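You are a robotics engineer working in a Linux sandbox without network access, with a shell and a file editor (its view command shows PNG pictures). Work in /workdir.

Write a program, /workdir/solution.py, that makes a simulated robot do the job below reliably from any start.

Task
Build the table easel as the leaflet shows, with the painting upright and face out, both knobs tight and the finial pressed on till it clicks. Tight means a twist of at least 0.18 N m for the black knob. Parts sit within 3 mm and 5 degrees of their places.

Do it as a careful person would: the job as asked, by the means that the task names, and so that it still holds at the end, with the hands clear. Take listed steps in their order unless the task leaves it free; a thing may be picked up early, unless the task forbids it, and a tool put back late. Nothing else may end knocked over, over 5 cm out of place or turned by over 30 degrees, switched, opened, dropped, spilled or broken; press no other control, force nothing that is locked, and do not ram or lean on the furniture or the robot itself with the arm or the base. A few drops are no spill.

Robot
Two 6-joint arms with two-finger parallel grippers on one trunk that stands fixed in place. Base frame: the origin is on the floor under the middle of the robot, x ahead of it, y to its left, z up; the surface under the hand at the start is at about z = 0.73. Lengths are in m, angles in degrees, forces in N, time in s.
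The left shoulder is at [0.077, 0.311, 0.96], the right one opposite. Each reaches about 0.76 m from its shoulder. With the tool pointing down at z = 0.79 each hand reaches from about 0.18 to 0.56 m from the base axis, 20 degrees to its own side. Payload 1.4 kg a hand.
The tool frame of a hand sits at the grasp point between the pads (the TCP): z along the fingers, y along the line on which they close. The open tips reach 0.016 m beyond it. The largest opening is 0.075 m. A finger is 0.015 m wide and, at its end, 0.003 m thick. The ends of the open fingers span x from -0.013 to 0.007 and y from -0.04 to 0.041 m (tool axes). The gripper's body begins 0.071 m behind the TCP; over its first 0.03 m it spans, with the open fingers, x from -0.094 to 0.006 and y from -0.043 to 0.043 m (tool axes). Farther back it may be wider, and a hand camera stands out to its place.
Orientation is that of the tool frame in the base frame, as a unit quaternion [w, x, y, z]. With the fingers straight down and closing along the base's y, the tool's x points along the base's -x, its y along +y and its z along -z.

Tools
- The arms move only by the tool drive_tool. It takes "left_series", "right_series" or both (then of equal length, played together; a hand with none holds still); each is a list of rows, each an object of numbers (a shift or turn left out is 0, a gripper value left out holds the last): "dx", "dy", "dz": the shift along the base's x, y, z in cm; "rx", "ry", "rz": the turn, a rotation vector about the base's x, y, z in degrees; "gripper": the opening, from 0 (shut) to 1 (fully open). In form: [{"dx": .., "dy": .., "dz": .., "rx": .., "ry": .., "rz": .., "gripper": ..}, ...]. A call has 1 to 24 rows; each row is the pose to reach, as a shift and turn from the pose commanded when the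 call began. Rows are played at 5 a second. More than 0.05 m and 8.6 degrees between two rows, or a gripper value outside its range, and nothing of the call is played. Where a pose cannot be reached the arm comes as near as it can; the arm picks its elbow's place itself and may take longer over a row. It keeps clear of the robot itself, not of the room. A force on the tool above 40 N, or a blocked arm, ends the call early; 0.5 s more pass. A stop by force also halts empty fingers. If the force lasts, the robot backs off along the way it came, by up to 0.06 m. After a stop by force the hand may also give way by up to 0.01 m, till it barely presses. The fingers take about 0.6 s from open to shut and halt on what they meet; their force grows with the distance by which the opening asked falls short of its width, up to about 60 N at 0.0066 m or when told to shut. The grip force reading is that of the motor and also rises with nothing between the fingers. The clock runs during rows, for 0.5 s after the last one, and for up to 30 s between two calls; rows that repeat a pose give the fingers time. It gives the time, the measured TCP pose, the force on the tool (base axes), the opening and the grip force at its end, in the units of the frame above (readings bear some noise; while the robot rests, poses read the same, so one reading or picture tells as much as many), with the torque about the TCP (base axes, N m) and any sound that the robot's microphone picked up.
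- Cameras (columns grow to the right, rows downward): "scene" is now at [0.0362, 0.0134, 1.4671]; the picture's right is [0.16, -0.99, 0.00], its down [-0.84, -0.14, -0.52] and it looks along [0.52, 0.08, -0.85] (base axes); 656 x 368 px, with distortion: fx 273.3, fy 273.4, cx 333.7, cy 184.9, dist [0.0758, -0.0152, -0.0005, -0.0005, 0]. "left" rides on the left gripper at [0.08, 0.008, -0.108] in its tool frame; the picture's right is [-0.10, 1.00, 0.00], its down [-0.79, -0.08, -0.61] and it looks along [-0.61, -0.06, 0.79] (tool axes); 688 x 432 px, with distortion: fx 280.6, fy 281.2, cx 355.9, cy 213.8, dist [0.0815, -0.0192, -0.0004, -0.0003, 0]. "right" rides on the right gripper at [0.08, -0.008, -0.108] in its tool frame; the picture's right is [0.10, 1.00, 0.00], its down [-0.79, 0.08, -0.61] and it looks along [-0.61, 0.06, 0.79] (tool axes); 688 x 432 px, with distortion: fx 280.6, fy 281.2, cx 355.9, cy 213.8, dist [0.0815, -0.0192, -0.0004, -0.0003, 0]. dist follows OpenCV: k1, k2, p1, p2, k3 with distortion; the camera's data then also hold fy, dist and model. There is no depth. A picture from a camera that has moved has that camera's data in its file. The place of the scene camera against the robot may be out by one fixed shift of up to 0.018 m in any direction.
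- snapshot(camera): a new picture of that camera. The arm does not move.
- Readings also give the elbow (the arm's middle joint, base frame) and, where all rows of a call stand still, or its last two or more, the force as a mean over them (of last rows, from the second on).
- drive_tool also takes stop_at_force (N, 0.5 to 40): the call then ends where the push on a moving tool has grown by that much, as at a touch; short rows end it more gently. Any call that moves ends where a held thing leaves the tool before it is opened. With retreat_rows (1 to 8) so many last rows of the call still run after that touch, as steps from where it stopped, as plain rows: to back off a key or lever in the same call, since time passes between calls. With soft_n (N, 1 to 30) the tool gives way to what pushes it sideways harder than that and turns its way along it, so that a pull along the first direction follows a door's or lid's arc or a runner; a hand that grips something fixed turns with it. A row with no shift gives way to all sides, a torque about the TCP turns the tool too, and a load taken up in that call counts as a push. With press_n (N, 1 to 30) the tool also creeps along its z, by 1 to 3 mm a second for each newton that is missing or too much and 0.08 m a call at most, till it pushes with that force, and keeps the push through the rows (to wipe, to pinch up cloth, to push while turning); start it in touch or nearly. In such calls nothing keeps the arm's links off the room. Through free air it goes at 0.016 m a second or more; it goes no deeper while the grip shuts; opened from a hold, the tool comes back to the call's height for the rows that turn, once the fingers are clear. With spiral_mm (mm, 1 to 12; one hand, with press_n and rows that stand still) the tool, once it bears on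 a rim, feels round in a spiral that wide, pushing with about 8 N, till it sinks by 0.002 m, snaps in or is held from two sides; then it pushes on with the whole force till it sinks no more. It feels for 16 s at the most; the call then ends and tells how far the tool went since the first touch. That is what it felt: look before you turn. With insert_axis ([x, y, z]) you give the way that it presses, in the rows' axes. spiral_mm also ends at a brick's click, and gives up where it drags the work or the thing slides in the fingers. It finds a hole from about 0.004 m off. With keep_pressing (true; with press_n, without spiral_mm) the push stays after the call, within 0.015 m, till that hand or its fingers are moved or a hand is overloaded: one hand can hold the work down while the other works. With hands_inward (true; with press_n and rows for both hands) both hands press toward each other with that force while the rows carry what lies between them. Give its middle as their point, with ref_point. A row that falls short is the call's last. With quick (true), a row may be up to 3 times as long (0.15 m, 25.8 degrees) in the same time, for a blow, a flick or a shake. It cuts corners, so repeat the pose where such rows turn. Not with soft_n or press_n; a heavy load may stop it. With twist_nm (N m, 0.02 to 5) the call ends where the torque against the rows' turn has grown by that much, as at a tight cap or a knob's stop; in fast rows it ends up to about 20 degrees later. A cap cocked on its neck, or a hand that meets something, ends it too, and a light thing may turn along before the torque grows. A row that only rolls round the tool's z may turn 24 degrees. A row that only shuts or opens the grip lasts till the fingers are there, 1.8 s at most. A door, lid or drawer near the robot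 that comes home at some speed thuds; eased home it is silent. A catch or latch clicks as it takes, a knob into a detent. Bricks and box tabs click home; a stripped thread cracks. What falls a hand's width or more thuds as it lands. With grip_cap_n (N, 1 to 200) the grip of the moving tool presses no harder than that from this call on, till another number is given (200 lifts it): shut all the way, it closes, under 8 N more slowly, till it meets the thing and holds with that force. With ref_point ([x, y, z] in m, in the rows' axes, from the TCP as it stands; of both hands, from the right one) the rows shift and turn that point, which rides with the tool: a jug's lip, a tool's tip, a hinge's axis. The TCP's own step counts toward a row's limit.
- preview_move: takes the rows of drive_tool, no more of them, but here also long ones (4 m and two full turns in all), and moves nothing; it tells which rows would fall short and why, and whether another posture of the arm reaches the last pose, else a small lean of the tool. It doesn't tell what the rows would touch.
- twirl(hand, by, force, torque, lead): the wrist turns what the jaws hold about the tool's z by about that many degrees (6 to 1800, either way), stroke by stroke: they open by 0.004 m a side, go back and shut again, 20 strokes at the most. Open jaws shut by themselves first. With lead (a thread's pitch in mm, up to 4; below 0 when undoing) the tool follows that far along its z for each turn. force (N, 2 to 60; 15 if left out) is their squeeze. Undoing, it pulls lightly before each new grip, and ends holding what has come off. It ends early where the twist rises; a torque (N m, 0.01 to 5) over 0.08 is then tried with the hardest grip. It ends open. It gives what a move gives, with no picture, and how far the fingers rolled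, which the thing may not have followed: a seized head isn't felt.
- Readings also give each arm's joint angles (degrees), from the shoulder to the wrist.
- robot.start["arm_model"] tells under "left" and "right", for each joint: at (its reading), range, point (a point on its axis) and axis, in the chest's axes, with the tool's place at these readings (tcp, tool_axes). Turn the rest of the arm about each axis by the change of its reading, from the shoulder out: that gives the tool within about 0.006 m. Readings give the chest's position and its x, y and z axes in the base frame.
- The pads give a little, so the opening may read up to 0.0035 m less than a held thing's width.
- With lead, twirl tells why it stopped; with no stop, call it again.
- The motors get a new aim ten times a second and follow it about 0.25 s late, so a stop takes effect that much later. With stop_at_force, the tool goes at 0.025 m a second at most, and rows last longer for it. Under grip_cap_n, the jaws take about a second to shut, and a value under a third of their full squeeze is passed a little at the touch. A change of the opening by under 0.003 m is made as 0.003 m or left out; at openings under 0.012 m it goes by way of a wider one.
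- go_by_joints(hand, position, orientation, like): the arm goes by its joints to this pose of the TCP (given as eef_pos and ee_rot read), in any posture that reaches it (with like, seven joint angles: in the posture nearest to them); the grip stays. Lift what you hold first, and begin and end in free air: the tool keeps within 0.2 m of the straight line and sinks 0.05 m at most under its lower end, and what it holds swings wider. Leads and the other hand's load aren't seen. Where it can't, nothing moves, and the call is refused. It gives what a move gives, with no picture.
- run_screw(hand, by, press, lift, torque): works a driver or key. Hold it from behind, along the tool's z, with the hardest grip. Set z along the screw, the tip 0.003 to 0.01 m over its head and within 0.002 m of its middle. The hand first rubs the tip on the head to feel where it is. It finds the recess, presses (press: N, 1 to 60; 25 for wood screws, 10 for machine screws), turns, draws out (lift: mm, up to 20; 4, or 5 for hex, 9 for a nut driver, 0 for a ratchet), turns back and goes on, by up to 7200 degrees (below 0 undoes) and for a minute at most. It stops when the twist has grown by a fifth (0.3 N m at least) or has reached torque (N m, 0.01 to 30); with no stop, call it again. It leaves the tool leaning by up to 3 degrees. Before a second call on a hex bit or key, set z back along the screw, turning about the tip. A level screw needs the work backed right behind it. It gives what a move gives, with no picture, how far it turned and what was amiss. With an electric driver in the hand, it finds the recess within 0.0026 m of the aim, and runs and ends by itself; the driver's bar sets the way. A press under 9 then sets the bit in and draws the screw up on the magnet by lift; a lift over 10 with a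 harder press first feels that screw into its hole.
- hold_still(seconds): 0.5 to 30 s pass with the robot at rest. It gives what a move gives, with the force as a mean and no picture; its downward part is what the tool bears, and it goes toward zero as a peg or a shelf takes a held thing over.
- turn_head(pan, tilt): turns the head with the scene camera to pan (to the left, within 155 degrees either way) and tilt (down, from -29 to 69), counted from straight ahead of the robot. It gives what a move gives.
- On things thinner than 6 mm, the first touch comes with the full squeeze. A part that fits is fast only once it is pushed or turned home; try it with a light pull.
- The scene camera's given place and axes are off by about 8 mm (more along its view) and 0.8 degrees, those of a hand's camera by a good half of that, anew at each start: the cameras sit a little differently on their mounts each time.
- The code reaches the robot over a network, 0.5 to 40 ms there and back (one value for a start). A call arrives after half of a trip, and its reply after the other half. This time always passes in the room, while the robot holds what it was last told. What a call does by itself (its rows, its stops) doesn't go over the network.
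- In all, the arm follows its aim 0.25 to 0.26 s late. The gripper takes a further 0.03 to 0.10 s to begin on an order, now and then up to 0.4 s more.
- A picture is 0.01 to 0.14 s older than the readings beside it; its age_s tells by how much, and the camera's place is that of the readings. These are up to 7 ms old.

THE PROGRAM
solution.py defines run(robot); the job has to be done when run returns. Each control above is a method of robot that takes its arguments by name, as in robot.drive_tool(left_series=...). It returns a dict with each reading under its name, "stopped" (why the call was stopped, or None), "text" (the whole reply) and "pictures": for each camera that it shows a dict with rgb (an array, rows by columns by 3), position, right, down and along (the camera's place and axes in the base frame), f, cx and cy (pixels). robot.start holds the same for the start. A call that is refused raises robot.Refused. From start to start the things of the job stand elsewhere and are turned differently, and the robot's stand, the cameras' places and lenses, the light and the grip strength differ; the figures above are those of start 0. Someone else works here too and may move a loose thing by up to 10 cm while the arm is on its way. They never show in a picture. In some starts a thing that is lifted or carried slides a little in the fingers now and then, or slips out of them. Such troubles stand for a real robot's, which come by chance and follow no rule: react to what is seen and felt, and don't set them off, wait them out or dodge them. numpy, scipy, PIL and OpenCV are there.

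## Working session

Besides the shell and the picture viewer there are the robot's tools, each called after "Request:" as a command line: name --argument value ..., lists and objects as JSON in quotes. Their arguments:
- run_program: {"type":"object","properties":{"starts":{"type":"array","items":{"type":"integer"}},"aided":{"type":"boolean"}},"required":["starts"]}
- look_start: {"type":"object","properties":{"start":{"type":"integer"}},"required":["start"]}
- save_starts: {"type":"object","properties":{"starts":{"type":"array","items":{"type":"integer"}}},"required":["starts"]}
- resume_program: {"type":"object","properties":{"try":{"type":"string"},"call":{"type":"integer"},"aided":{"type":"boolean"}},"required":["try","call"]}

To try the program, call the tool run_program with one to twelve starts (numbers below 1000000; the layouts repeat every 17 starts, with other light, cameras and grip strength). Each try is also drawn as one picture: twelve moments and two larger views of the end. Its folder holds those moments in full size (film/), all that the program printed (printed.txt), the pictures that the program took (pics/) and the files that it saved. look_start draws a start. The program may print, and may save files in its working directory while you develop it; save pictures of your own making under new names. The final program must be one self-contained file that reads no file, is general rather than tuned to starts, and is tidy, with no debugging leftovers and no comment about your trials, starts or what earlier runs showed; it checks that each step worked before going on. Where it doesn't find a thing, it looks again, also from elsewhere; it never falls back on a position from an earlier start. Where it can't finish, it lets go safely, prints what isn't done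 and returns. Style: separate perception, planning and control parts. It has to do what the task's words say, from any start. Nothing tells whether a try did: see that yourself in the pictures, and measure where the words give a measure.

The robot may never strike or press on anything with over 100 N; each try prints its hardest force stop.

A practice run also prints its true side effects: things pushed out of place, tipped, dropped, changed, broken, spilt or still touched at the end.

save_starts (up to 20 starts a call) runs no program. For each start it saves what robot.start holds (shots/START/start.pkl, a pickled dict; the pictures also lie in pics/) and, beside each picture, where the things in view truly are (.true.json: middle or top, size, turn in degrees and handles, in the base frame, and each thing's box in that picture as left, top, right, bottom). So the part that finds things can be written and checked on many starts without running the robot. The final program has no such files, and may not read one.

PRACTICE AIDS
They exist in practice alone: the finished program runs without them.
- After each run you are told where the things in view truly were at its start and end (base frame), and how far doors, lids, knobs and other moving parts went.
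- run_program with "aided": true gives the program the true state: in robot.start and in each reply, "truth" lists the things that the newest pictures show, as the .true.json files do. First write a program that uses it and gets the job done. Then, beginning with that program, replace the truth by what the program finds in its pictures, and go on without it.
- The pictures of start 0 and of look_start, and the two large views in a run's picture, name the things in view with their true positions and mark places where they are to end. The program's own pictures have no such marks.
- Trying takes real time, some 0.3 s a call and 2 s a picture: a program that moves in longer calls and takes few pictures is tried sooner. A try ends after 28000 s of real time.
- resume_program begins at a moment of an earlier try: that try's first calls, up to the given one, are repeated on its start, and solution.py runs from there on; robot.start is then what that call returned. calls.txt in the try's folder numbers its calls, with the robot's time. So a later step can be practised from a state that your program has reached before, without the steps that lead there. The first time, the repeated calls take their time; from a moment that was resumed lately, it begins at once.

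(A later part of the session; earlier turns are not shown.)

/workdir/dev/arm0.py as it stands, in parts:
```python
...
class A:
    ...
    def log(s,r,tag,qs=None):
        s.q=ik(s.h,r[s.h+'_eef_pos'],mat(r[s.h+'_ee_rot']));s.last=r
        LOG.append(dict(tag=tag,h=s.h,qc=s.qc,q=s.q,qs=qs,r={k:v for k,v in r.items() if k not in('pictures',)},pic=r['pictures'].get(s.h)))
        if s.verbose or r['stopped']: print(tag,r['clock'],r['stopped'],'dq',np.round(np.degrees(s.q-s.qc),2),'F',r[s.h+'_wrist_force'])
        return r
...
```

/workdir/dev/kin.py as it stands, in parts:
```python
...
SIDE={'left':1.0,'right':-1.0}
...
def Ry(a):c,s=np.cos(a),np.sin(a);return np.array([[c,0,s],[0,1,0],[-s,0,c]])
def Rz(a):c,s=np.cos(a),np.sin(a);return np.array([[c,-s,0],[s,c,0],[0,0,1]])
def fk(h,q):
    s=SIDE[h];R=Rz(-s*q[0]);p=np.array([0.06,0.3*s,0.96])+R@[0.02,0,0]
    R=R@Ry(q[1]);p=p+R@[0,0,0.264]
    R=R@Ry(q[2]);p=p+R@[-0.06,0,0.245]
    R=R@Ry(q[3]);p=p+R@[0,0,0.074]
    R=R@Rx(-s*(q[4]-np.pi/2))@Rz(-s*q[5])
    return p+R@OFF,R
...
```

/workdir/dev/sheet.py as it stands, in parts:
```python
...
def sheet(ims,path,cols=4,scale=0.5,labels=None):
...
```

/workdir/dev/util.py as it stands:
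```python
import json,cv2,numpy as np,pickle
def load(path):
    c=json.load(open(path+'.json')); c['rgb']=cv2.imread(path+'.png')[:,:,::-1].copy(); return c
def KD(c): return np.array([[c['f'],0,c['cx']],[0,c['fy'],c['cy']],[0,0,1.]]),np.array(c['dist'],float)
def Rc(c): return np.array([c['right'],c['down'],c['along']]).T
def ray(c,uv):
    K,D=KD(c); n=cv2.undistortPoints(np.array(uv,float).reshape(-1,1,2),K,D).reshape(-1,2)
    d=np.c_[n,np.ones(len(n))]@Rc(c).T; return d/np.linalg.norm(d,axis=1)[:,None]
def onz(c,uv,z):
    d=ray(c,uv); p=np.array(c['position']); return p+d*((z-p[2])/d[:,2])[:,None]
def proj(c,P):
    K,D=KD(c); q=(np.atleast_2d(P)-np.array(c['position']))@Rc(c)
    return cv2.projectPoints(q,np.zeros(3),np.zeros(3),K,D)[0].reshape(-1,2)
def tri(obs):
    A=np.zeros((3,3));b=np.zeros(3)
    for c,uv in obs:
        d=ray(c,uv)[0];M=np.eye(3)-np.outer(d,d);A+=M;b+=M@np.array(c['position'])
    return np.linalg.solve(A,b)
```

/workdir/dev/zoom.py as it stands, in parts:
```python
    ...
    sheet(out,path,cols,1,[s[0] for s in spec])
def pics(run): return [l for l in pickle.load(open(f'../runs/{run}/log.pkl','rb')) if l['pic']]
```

View /tmp/a0.png

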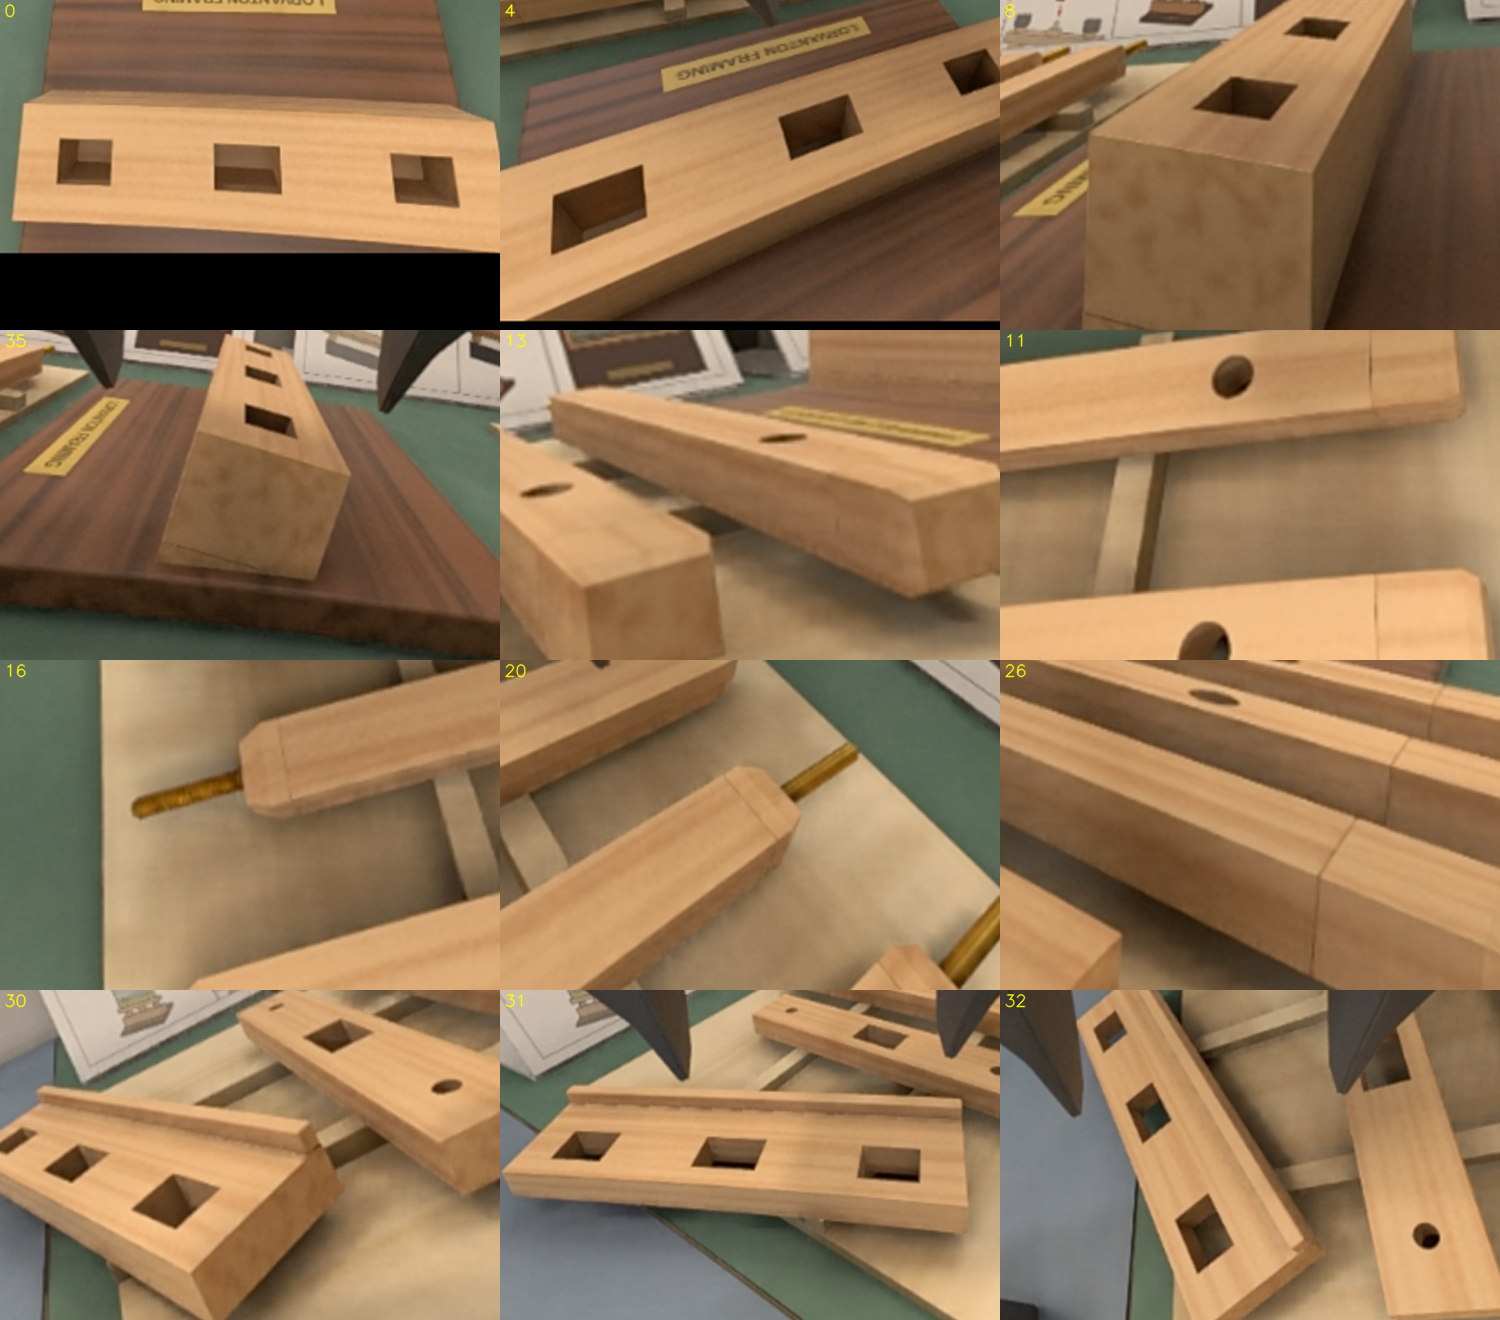

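View /tmp/a1.png

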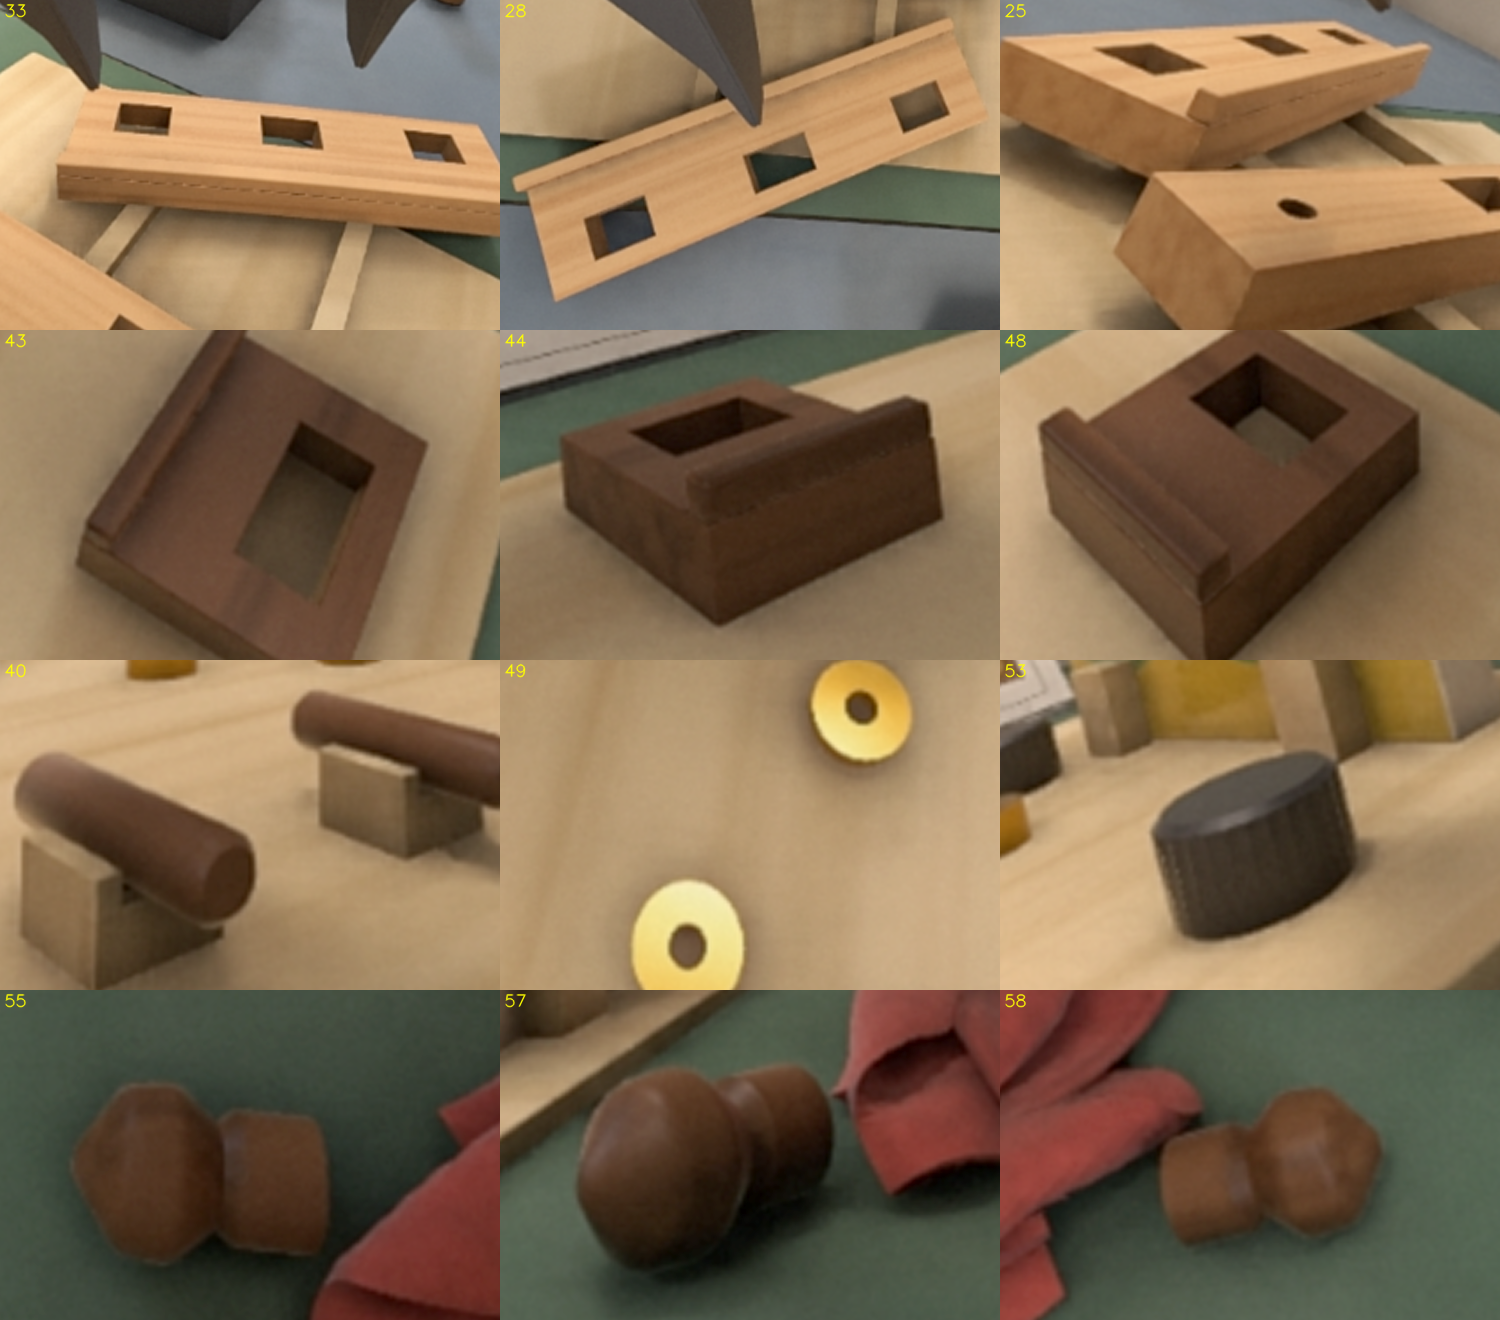

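```bash
cd /workdir/dev; cat > sfm.py <<'EOF'
import sys,pickle,cv2,numpy as np
from kin import *
from util import KD,Rc
import scipy.sparse as sp, scipy.sparse.linalg as sl
np.set_printoptions(precision=3,suppress=True,linewidth=170)
run=sys.argv[1]
L=[l for l in pickle.load(open(f'../runs/{run}/log.pkl','rb')) if l['pic'] and l['tag']=='snap']
masks={}
for h in SIDE:
    st=np.array([l['pic']['rgb'].max(2) for l in L if l['h']==h])
    m=(np.percentile(st,85,axis=0)<105).astype(np.uint8)
    m=cv2.morphologyEx(m,cv2.MORPH_OPEN,np.ones((3,3)))
    masks[h]=255-255*cv2.dilate(m,np.ones((13,13)))
sift=cv2.SIFT_create(3000,contrastThreshold=0.02,enable_precise_upscale=True)
F=[]
for l in L:
    c=l['pic'];g=cv2.cvtColor(c['rgb'],cv2.COLOR_RGB2GRAY)
    kp,de=sift.detectAndCompute(g,masks[l['h']]);K,Dd=KD(c)
    n=cv2.undistortPointsIter(np.array([k.pt for k in kp]).reshape(-1,1,2),K,Dd,None,None,(3,30,1e-9)).reshape(-1,2)
    de=np.sqrt(de/de.sum(1,keepdims=True));F.append((n,de,np.array([k.size for k in kp])))
C=np.array([l['pic']['position'] for l in L],float);R=np.array([Rot.from_matrix(Rc(l['pic'])).as_matrix() for l in L])
C0,R0=C.copy(),R.copy()
M={}
for i in range(len(L)):
  for j in range(i):
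    S=F[i][1]@F[j][1].T;b=S.argmax(1);ar=np.arange(len(b));s1=S[ar,b];mut=S.argmax(0)[b]==ar;S[ar,b]=0;s2=S.max(1)
    ok=mut&((1-s1)<0.62*(1-s2));M[i,j]=np.c_[ar[ok],b[ok]]
def rays(i,k): d=np.c_[F[i][0][k],np.ones(len(k))]@R[i].T;return d/np.linalg.norm(d,axis=1)[:,None]
def build(tol,ransac):
    par={}
    def find(a):
        while par.setdefault(a,a)!=a: a=par[a]
        return a
    for (i,j),m in M.items():
        if len(m)<6: continue
        a,b=rays(i,m[:,0]),rays(j,m[:,1]);t=C[j]-C[i];n=np.cross(t,a);n/=np.linalg.norm(n,axis=1)[:,None]
        ok=(abs((n*b).sum(1))<tol)&((np.cross(a,b)*n).sum(1)>-tol*0.5);m=m[ok]
        if ransac:
            if len(m)<12: continue
            E,inl=cv2.findEssentialMat(F[i][0][m[:,0]],F[j][0][m[:,1]],np.eye(3),cv2.RANSAC,0.999,1/280)
            m=m[inl.ravel()>0]
            if len(m)<10: continue
        for u,v in m: par[find((i,u))]=find((j,v))
    T={}
    for a in list(par): T.setdefault(find(a),[]).append(a)
    obs=[];X=[]
    for t in T.values():
        if len({a[0] for a in t})<len(t) or len(t)<(2 if ransac else 3): continue
        A=np.zeros((3,3));b=np.zeros(3)
        for i,u in t:
            d=rays(i,[u])[0];P=np.eye(3)-np.outer(d,d);A+=P;b+=P@C[i]
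        if np.linalg.eigvalsh(A)[0]<0.01: continue
        x=np.linalg.solve(A,b)
        if any((x-C[i])@R[i][:,2]<0.05 for i,u in t): continue
        obs+=[(i,len(X),*F[i][0][u],F[i][2][u]) for i,u in t];X.append(x)
    return np.array(obs),np.array(X)
def skew(v):
    S=np.zeros(v.shape[:-1]+(3,3));S[...,0,1]=-v[...,2];S[...,0,2]=v[...,1];S[...,1,2]=-v[...,0];return S-np.swapaxes(S,-1,-2)
def ba(obs,X,scales):
    global C,R
    ci=obs[:,0].astype(int);pi=obs[:,1].astype(int);n=len(L);N=len(obs);sg=np.maximum(0.3,obs[:,4]*0.1)
    for sc in scales:
        d=X[pi]-C[ci];q=np.einsum('nji,nj->ni',R[ci],d);q[:,2]=np.maximum(q[:,2],0.02);r=(q[:,:2]/q[:,2:]-obs[:,2:4])*280
        Jq=np.zeros((N,2,3));Jq[:,0,0]=Jq[:,1,1]=280/q[:,2];Jq[:,:,2]=-280*q[:,:2]/q[:,2:]**2
        JX=Jq@np.swapaxes(R[ci],1,2);Jc=np.concatenate([-JX,JX@skew(d)],2)
        e=np.linalg.norm(r,axis=1);w=1/np.sqrt(1+(e/sg/sc)**2)/sg/max(1,sc/3)
        rows=np.repeat(np.arange(2*N),9);cols=np.concatenate([ci[:,None]*6+np.arange(6),6*n+pi[:,None]*3+np.arange(3)],1);cols=np.repeat(cols[:,None],2,1).ravel()
        J=sp.csr_matrix(((np.concatenate([Jc,JX],2)*w[:,None,None]).ravel(),(rows,cols)),shape=(2*N,6*n+3*len(X)))
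        pw=np.r_[np.tile([1/0.012**2]*3+[1/0.05**2]*3,n),np.full(3*len(X),1e2)]
        pr=np.r_[np.c_[C-C0,Rot.from_matrix(R@np.swapaxes(R0,1,2)).as_rotvec()].ravel(),np.zeros(3*len(X))]
        dx=-sl.spsolve((J.T@J+sp.diags(pw)).tocsc(),J.T@(r*w[:,None]).ravel()+pw*pr)
        dc=dx[:6*n].reshape(n,6);C=C+dc[:,:3];R=Rot.from_rotvec(dc[:,3:]).as_matrix()@R;X=X+dx[6*n:].reshape(-1,3)
    print(len(X),N,np.median(e),np.bincount(ci[e<1],minlength=n));return X
obs,X=build(0.15,True);ba(obs,X,[60,40,30,20,15,10,7,5,4,3,2,2])
obs,X=build(0.03,True);ba(obs,X,[10,7,5,4,3,2,2])
obs,X=build(0.006,False);X=ba(obs,X,[4,3,2,2,1.5,1.5,1.5])
pickle.dump(dict(C=C,R=R,X=X,obs=obs,masks=masks),open(f'sfm_{run}.pkl','wb'))
print(np.c_[(C-C0)*1000,Rot.from_matrix(R@np.swapaxes(R0,1,2)).as_rotvec(degrees=True)][::4].round(1))
EOF
time python3 sfm.py 008_start0
```

```text
2798 10196 0.27761539377283095 [ 97 350 146 212 127 118  95  23 284  19 221  53 178 226 106  42  89 163 239 194 170  89 265 240  60 232 187  70  30 127 178  89   0  36 177 243 193 261 288   0 146 189
 102  38 181 250 125  68 178   0  91 122  14 162  36   0  18 116   0 167  15 127  82  18 202]
2862 10780 0.2635686788645626 [113 369 156 233 141 128  91  28 342  25 231  49 205 259 132  65  83 181 286 207 207 101 295 261  56 281 187  68  23 139 213  82   0  34 205 303 200 268 318   0 180 218
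 111  39 204 284 154  64 202   0  92 153  13 188  31   0  14 137   0 181  19 140  74  29 230]
1631 8683 0.2915416488088496 [ 90 344 135 191  98  90  69  15 285  21 188  40 177 197  99  55  60 135 222 169 135  72 231 239  40 221 136  56  21 112 165  72   8  31 146 239 163 243 219   1 143 194
 101  32 158 221 104  48 144   2  61 124   5 148  42   4   8 111   0 119  12 104  70  24 169]
[[ 0.1  1.   5.4  0.9 -0.6 -1.2]
 [-3.7 -0.1  3.4  1.5  0.1 -1.4]
 [-4.1  5.1 -2.7  2.4 -0.1 -1.2]
 [-0.9 -0.3 -4.4  1.4  0.5 -0.8]
 [ 3.   3.6  7.6  0.6  0.6 -1.1]
 [-4.1 -4.2  4.7  0.4  0.2 -1.5]
 [ 3.   0.4  7.8  0.2  0.6 -1. ]
 [ 3.  -5.4  3.9 -0.3  0.4 -1.1]
 [-3.9 -1.8 -0.5 -0.4 -0.7 -1.2]
 [ 3.8 -2.2  1.2 -0.1 -1.7  0.5]
 [ 0.9 -5.6 -7.  -3.4  1.6  0.4]
 [-2.2 -5.3 -3.  -3.1  1.7  1.2]
 [-0.9 -1.8  2.2 -1.4 -0.8  1.6]
 [ 1.7 11.7  8.5  0.7  2.6  2.6]
 [-1.1  2.2  0.9  1.6  2.5  1.7]
 [ 2.2 -2.   1.5  1.1  0.8  1.8]
 [-7.   4.  -2.8 -0.3  0.   1.8]]
real	4m0.496s
user	3m54.865s
sys	0m9.391s
```

```bash
cd /workdir/dev; cat > armfit.py <<'EOF'
import sys,pickle,numpy as np
from kin import *
from util import Rc
from scipy.optimize import least_squares
np.set_printoptions(precision=2,suppress=True,linewidth=170)
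run='008_start0'
A=pickle.load(open(f'../runs/{run}/log.pkl','rb'))
idx=[i for i,l in enumerate(A) if l['pic'] and l['tag']=='snap'];L=[A[i] for i in idx]
S=pickle.load(open(f'sfm_{run}.pkl','rb'));cnt=np.bincount(S['obs'][:,0].astype(int),minlength=len(L))
CP={'left':np.array([0.0794,0.0077,-0.1071]),'right':np.array([0.08,-0.0087,-0.107])}
CR={h:Rot.from_matrix(np.array(m)).as_matrix() for h,m in {'left':[[-0.0976,-0.7869,-0.6093],[0.9952,-0.0769,-0.06],[0.0004,-0.6123,0.7907]],'right':[[0.0969,-0.7869,-0.6094],[0.9953,0.0767,0.0592],[0.0001,-0.6123,0.7906]]}.items()}
def grav(h,q):
    def U(q):
        s=SIDE[h];R=Rz(-s*q[0])@Ry(q[1]);p=R@[0,0,0.264];u=1.5*p[2]*0.5
        R=R@Ry(q[2]);p2=p+R@[-0.06,0,0.245];u+=1.0*(p[2]+p2[2])/2+0.46*p2[2]
        R=R@Ry(q[3]);p3=p2+R@[0,0,0.074];u+=0.4*p3[2]
        t,Rt=fk(h,q);u+=0.65*(t+Rt@[-0.035,0,-0.1])[2];return u*9.81
    return np.array([-(U(q+1e-5*e)-U(q))/1e-5 for e in np.eye(6)])
good=[i for i in range(len(L)) if cnt[i]>=50]
Gv=[grav(l['h'],l['q']) for l in L];Dv=[np.sign(l['qc']-l['q']) for l in L]
def model(x,i,use):
    l=L[i];h=l['h'];k=7+(0 if h=='left' else 36);p=x[k:k+36].reshape(6,6);q=l['q']
    dq=np.radians(p[0]+use[0]*p[2]*Gv[i]+use[1]*p[3]*np.tanh(Gv[i]/0.05)+use[2]*p[4]*Dv[i]+use[3]*p[5]*q)
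    t,R=fk(h,q+dq);return t+R@(CP[h]+p[1,:3]*1e-3),R@Rot.from_rotvec(np.radians(p[1,3:])).as_matrix()@CR[h],R
def res(x,use,raw=False):
    Q=Rot.from_rotvec(np.radians(x[3:6])).as_matrix();o=[];c0=np.array([0.5,0,0.8])
    for i in good:
        c,R,Rt=model(x,i,use);cs=c0+Q@(S['C'][i]-c0)*(1+x[6]*0.01)+x[:3]*1e-3
        o.append(np.r_[(cs-c)*1000,Rot.from_matrix(Rt.T@Q@S['R'][i]@R.T@Rt).as_rotvec(degrees=True)])
    o=np.array(o)
    if raw:return o
    return np.r_[(o*[1,1,1,4,4,4]).ravel(),x*0.05]
if __name__=='__main__':
  for use in [(0,0,0,0),(1,0,0,0),(1,1,0,0),(1,1,1,0),(1,1,1,1)]:
    r=least_squares(res,np.zeros(79),args=(use,),loss='soft_l1');o=res(r.x,use,True)
    print(use,o.std(0),r.x[:7]);
    if use in[(1,1,0,0),(1,1,1,1)]:print(np.c_[r.x[7:43].reshape(6,6),r.x[43:].reshape(6,6)])
  print(np.std(Gv,0),np.mean(Gv,0))
  for h in SIDE:
    E=np.array([np.degrees(l['q']-l['qc'])*np.sign(l['qs'][0]-l['qs'][-1]) for l in A if l['h']==h and l['qs'] is not None and len(l['qs'])>6 and np.allclose(l['qs'][-1],l['qs'][-3])])
    print(h,np.median(E,0),np.percentile(E,16,0),np.percentile(E,84,0))
EOF
time python3 armfit.py
```

```text
(0, 0, 0, 0) [0.66 1.06 0.76 0.15 0.18 0.19] [-10.31  -2.13  -9.49   0.29   2.22   0.21   0.76]
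(1, 0, 0, 0) [0.63 1.04 0.67 0.13 0.1  0.16] [-11.17  -2.33  -9.92   0.26   2.41   0.18   0.64]
(1, 1, 0, 0) [0.58 1.05 0.64 0.11 0.1  0.15] [-11.15  -2.34  -9.85   0.26   2.41   0.19   0.64]
[[ 0.25  0.24  0.09  1.47  0.52 -0.71 -0.31  0.3   0.22  1.22 -0.73 -1.93]
 [ 3.64 -0.34 -5.07  0.24 -0.06  0.3   1.76 -0.27 -0.4   0.56 -0.27 -0.57]
 [ 0.    0.04 -0.02  0.31  1.09 -2.78  0.    0.03  0.03  0.37 -0.15 -0.47]
 [-0.    0.24  0.09  0.24  0.05  0.34 -0.    0.3   0.22  0.07  0.2   0.01]
 [-0.    0.   -0.   -0.   -0.    0.    0.    0.    0.    0.    0.    0.  ]
 [-0.   -0.    0.    0.   -0.    0.    0.    0.    0.    0.    0.    0.  ]]
(1, 1, 1, 0) [0.56 0.71 0.5  0.1  0.1  0.11] [-10.99  -2.23  -9.22   0.27   2.4    0.19   0.57]
(1, 1, 1, 1) [0.51 0.69 0.47 0.1  0.09 0.1 ] [-10.68  -2.67  -9.69   0.26   2.39   0.16   0.71]
[[ 0.26  0.33 -0.63  1.42  0.08 -0.53 -0.37  0.21  0.55  1.16  0.05 -1.87]
 [ 3.58  0.23 -5.13  0.24 -0.02  0.51  1.97 -0.52 -0.48  0.54 -0.27 -0.62]
 [ 0.   -0.02  0.08  0.45  1.31 -4.49 -0.    0.07 -0.11  0.41 -1.66 -0.56]
 [ 0.    0.33 -0.63  0.2   0.17  0.28  0.    0.21  0.55  0.09  0.25  0.01]
 [-0.13 -0.07 -0.04 -0.03 -0.02 -0.13 -0.12 -0.12 -0.02 -0.02  0.06 -0.08]
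 [ 0.11  0.75  0.45  0.27  0.29  0.05  0.12 -0.22 -0.08  0.06 -0.49 -0.01]]
[0.   2.51 0.77 0.31 0.17 0.02] [ 0.    9.75  4.5   0.36 -0.04 -0.  ]
left [0.32 1.09 0.88 0.84 0.73 0.74] [0.06 0.76 0.48 0.39 0.44 0.45] [0.51 1.36 1.31 1.24 1.08 1.  ]
right [0.23 0.97 0.93 0.82 0.99 0.77] [-0.    0.57  0.43  0.37  0.73  0.5 ] [0.45 1.45 1.36 1.22 1.22 0.97]
real	0m28.323s
user	0m34.044s
sys	0m0.193s
```

```bash
cd /workdir
cd dev; cat > gauge.py <<'EOF'
import pickle,numpy as np,cv2
from kin import *
from util import *
np.set_printoptions(precision=4,suppress=True,linewidth=170)
run='008_start0'
L=[l for l in pickle.load(open(f'../runs/{run}/log.pkl','rb')) if l['pic'] and l['tag']=='snap']
S=pickle.load(open(f'sfm_{run}.pkl','rb'))
X=S['X'];
def cam(i,C=S['C'],R=S['R']):
    c=dict(L[i]['pic']);c['position']=C[i];c['right'],c['down'],c['along']=R[i].T;return c
f=lambda u,v:(687-u,431-v)
def z2(i,cx,cy,s,u,v):
    return (cam(i),f(cx+(u%500-250)/s,cy+(v%330-165)/s))
if __name__=='__main__':
    from sheet import sheet
    ims=[]
    for i,c0,z in [(0,(0.535,0.11),0.78),(6,(0.535,0.11),0.745),(21,(0.53,0.3),0.762),(16,(0.53,0.3),0.762),(28,(0.53,0.48),0.762),(49,(0.55,-0.2),0.745)]:
        a,b=np.meshgrid(np.linspace(.15,-.15,601),np.linspace(.15,-.15,601));P=np.stack([c0[0]+b,c0[1]+a,a*0+z],-1)
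        m=proj(cam(i),P.reshape(-1,3)).reshape(601,601,2).astype(np.float32)
        im=cv2.remap(L[i]['pic']['rgb'][:,:,::-1].copy(),m[...,0],m[...,1],cv2.INTER_CUBIC)
        im[::100]=255;im[:,::100]=255;ims.append(im)
    sheet(ims,'/tmp/a0.png',3,0.85)
    for nm,lo,hi in [('label',(0.45,0.15,0.7),(0.62,0.2,0.76)),('bars',(0.40,0.22,0.7),(0.67,0.45,0.8)),('fit',(0.38,-0.29,0.7),(0.68,-0.06,0.8))]:
        x=X[((X>lo)&(X<hi)).all(1)];print(nm,len(x),np.percentile(x[:,2],[5,25,50,75,95]))
EOF
python3 gauge.py
```

```text
label 28 [0.7457 0.746  0.7467 0.7473 0.7489]
bars 21 [0.74   0.7491 0.7595 0.7601 0.7638]
fit 38 [0.7383 0.7424 0.7493 0.7535 0.7593]
```

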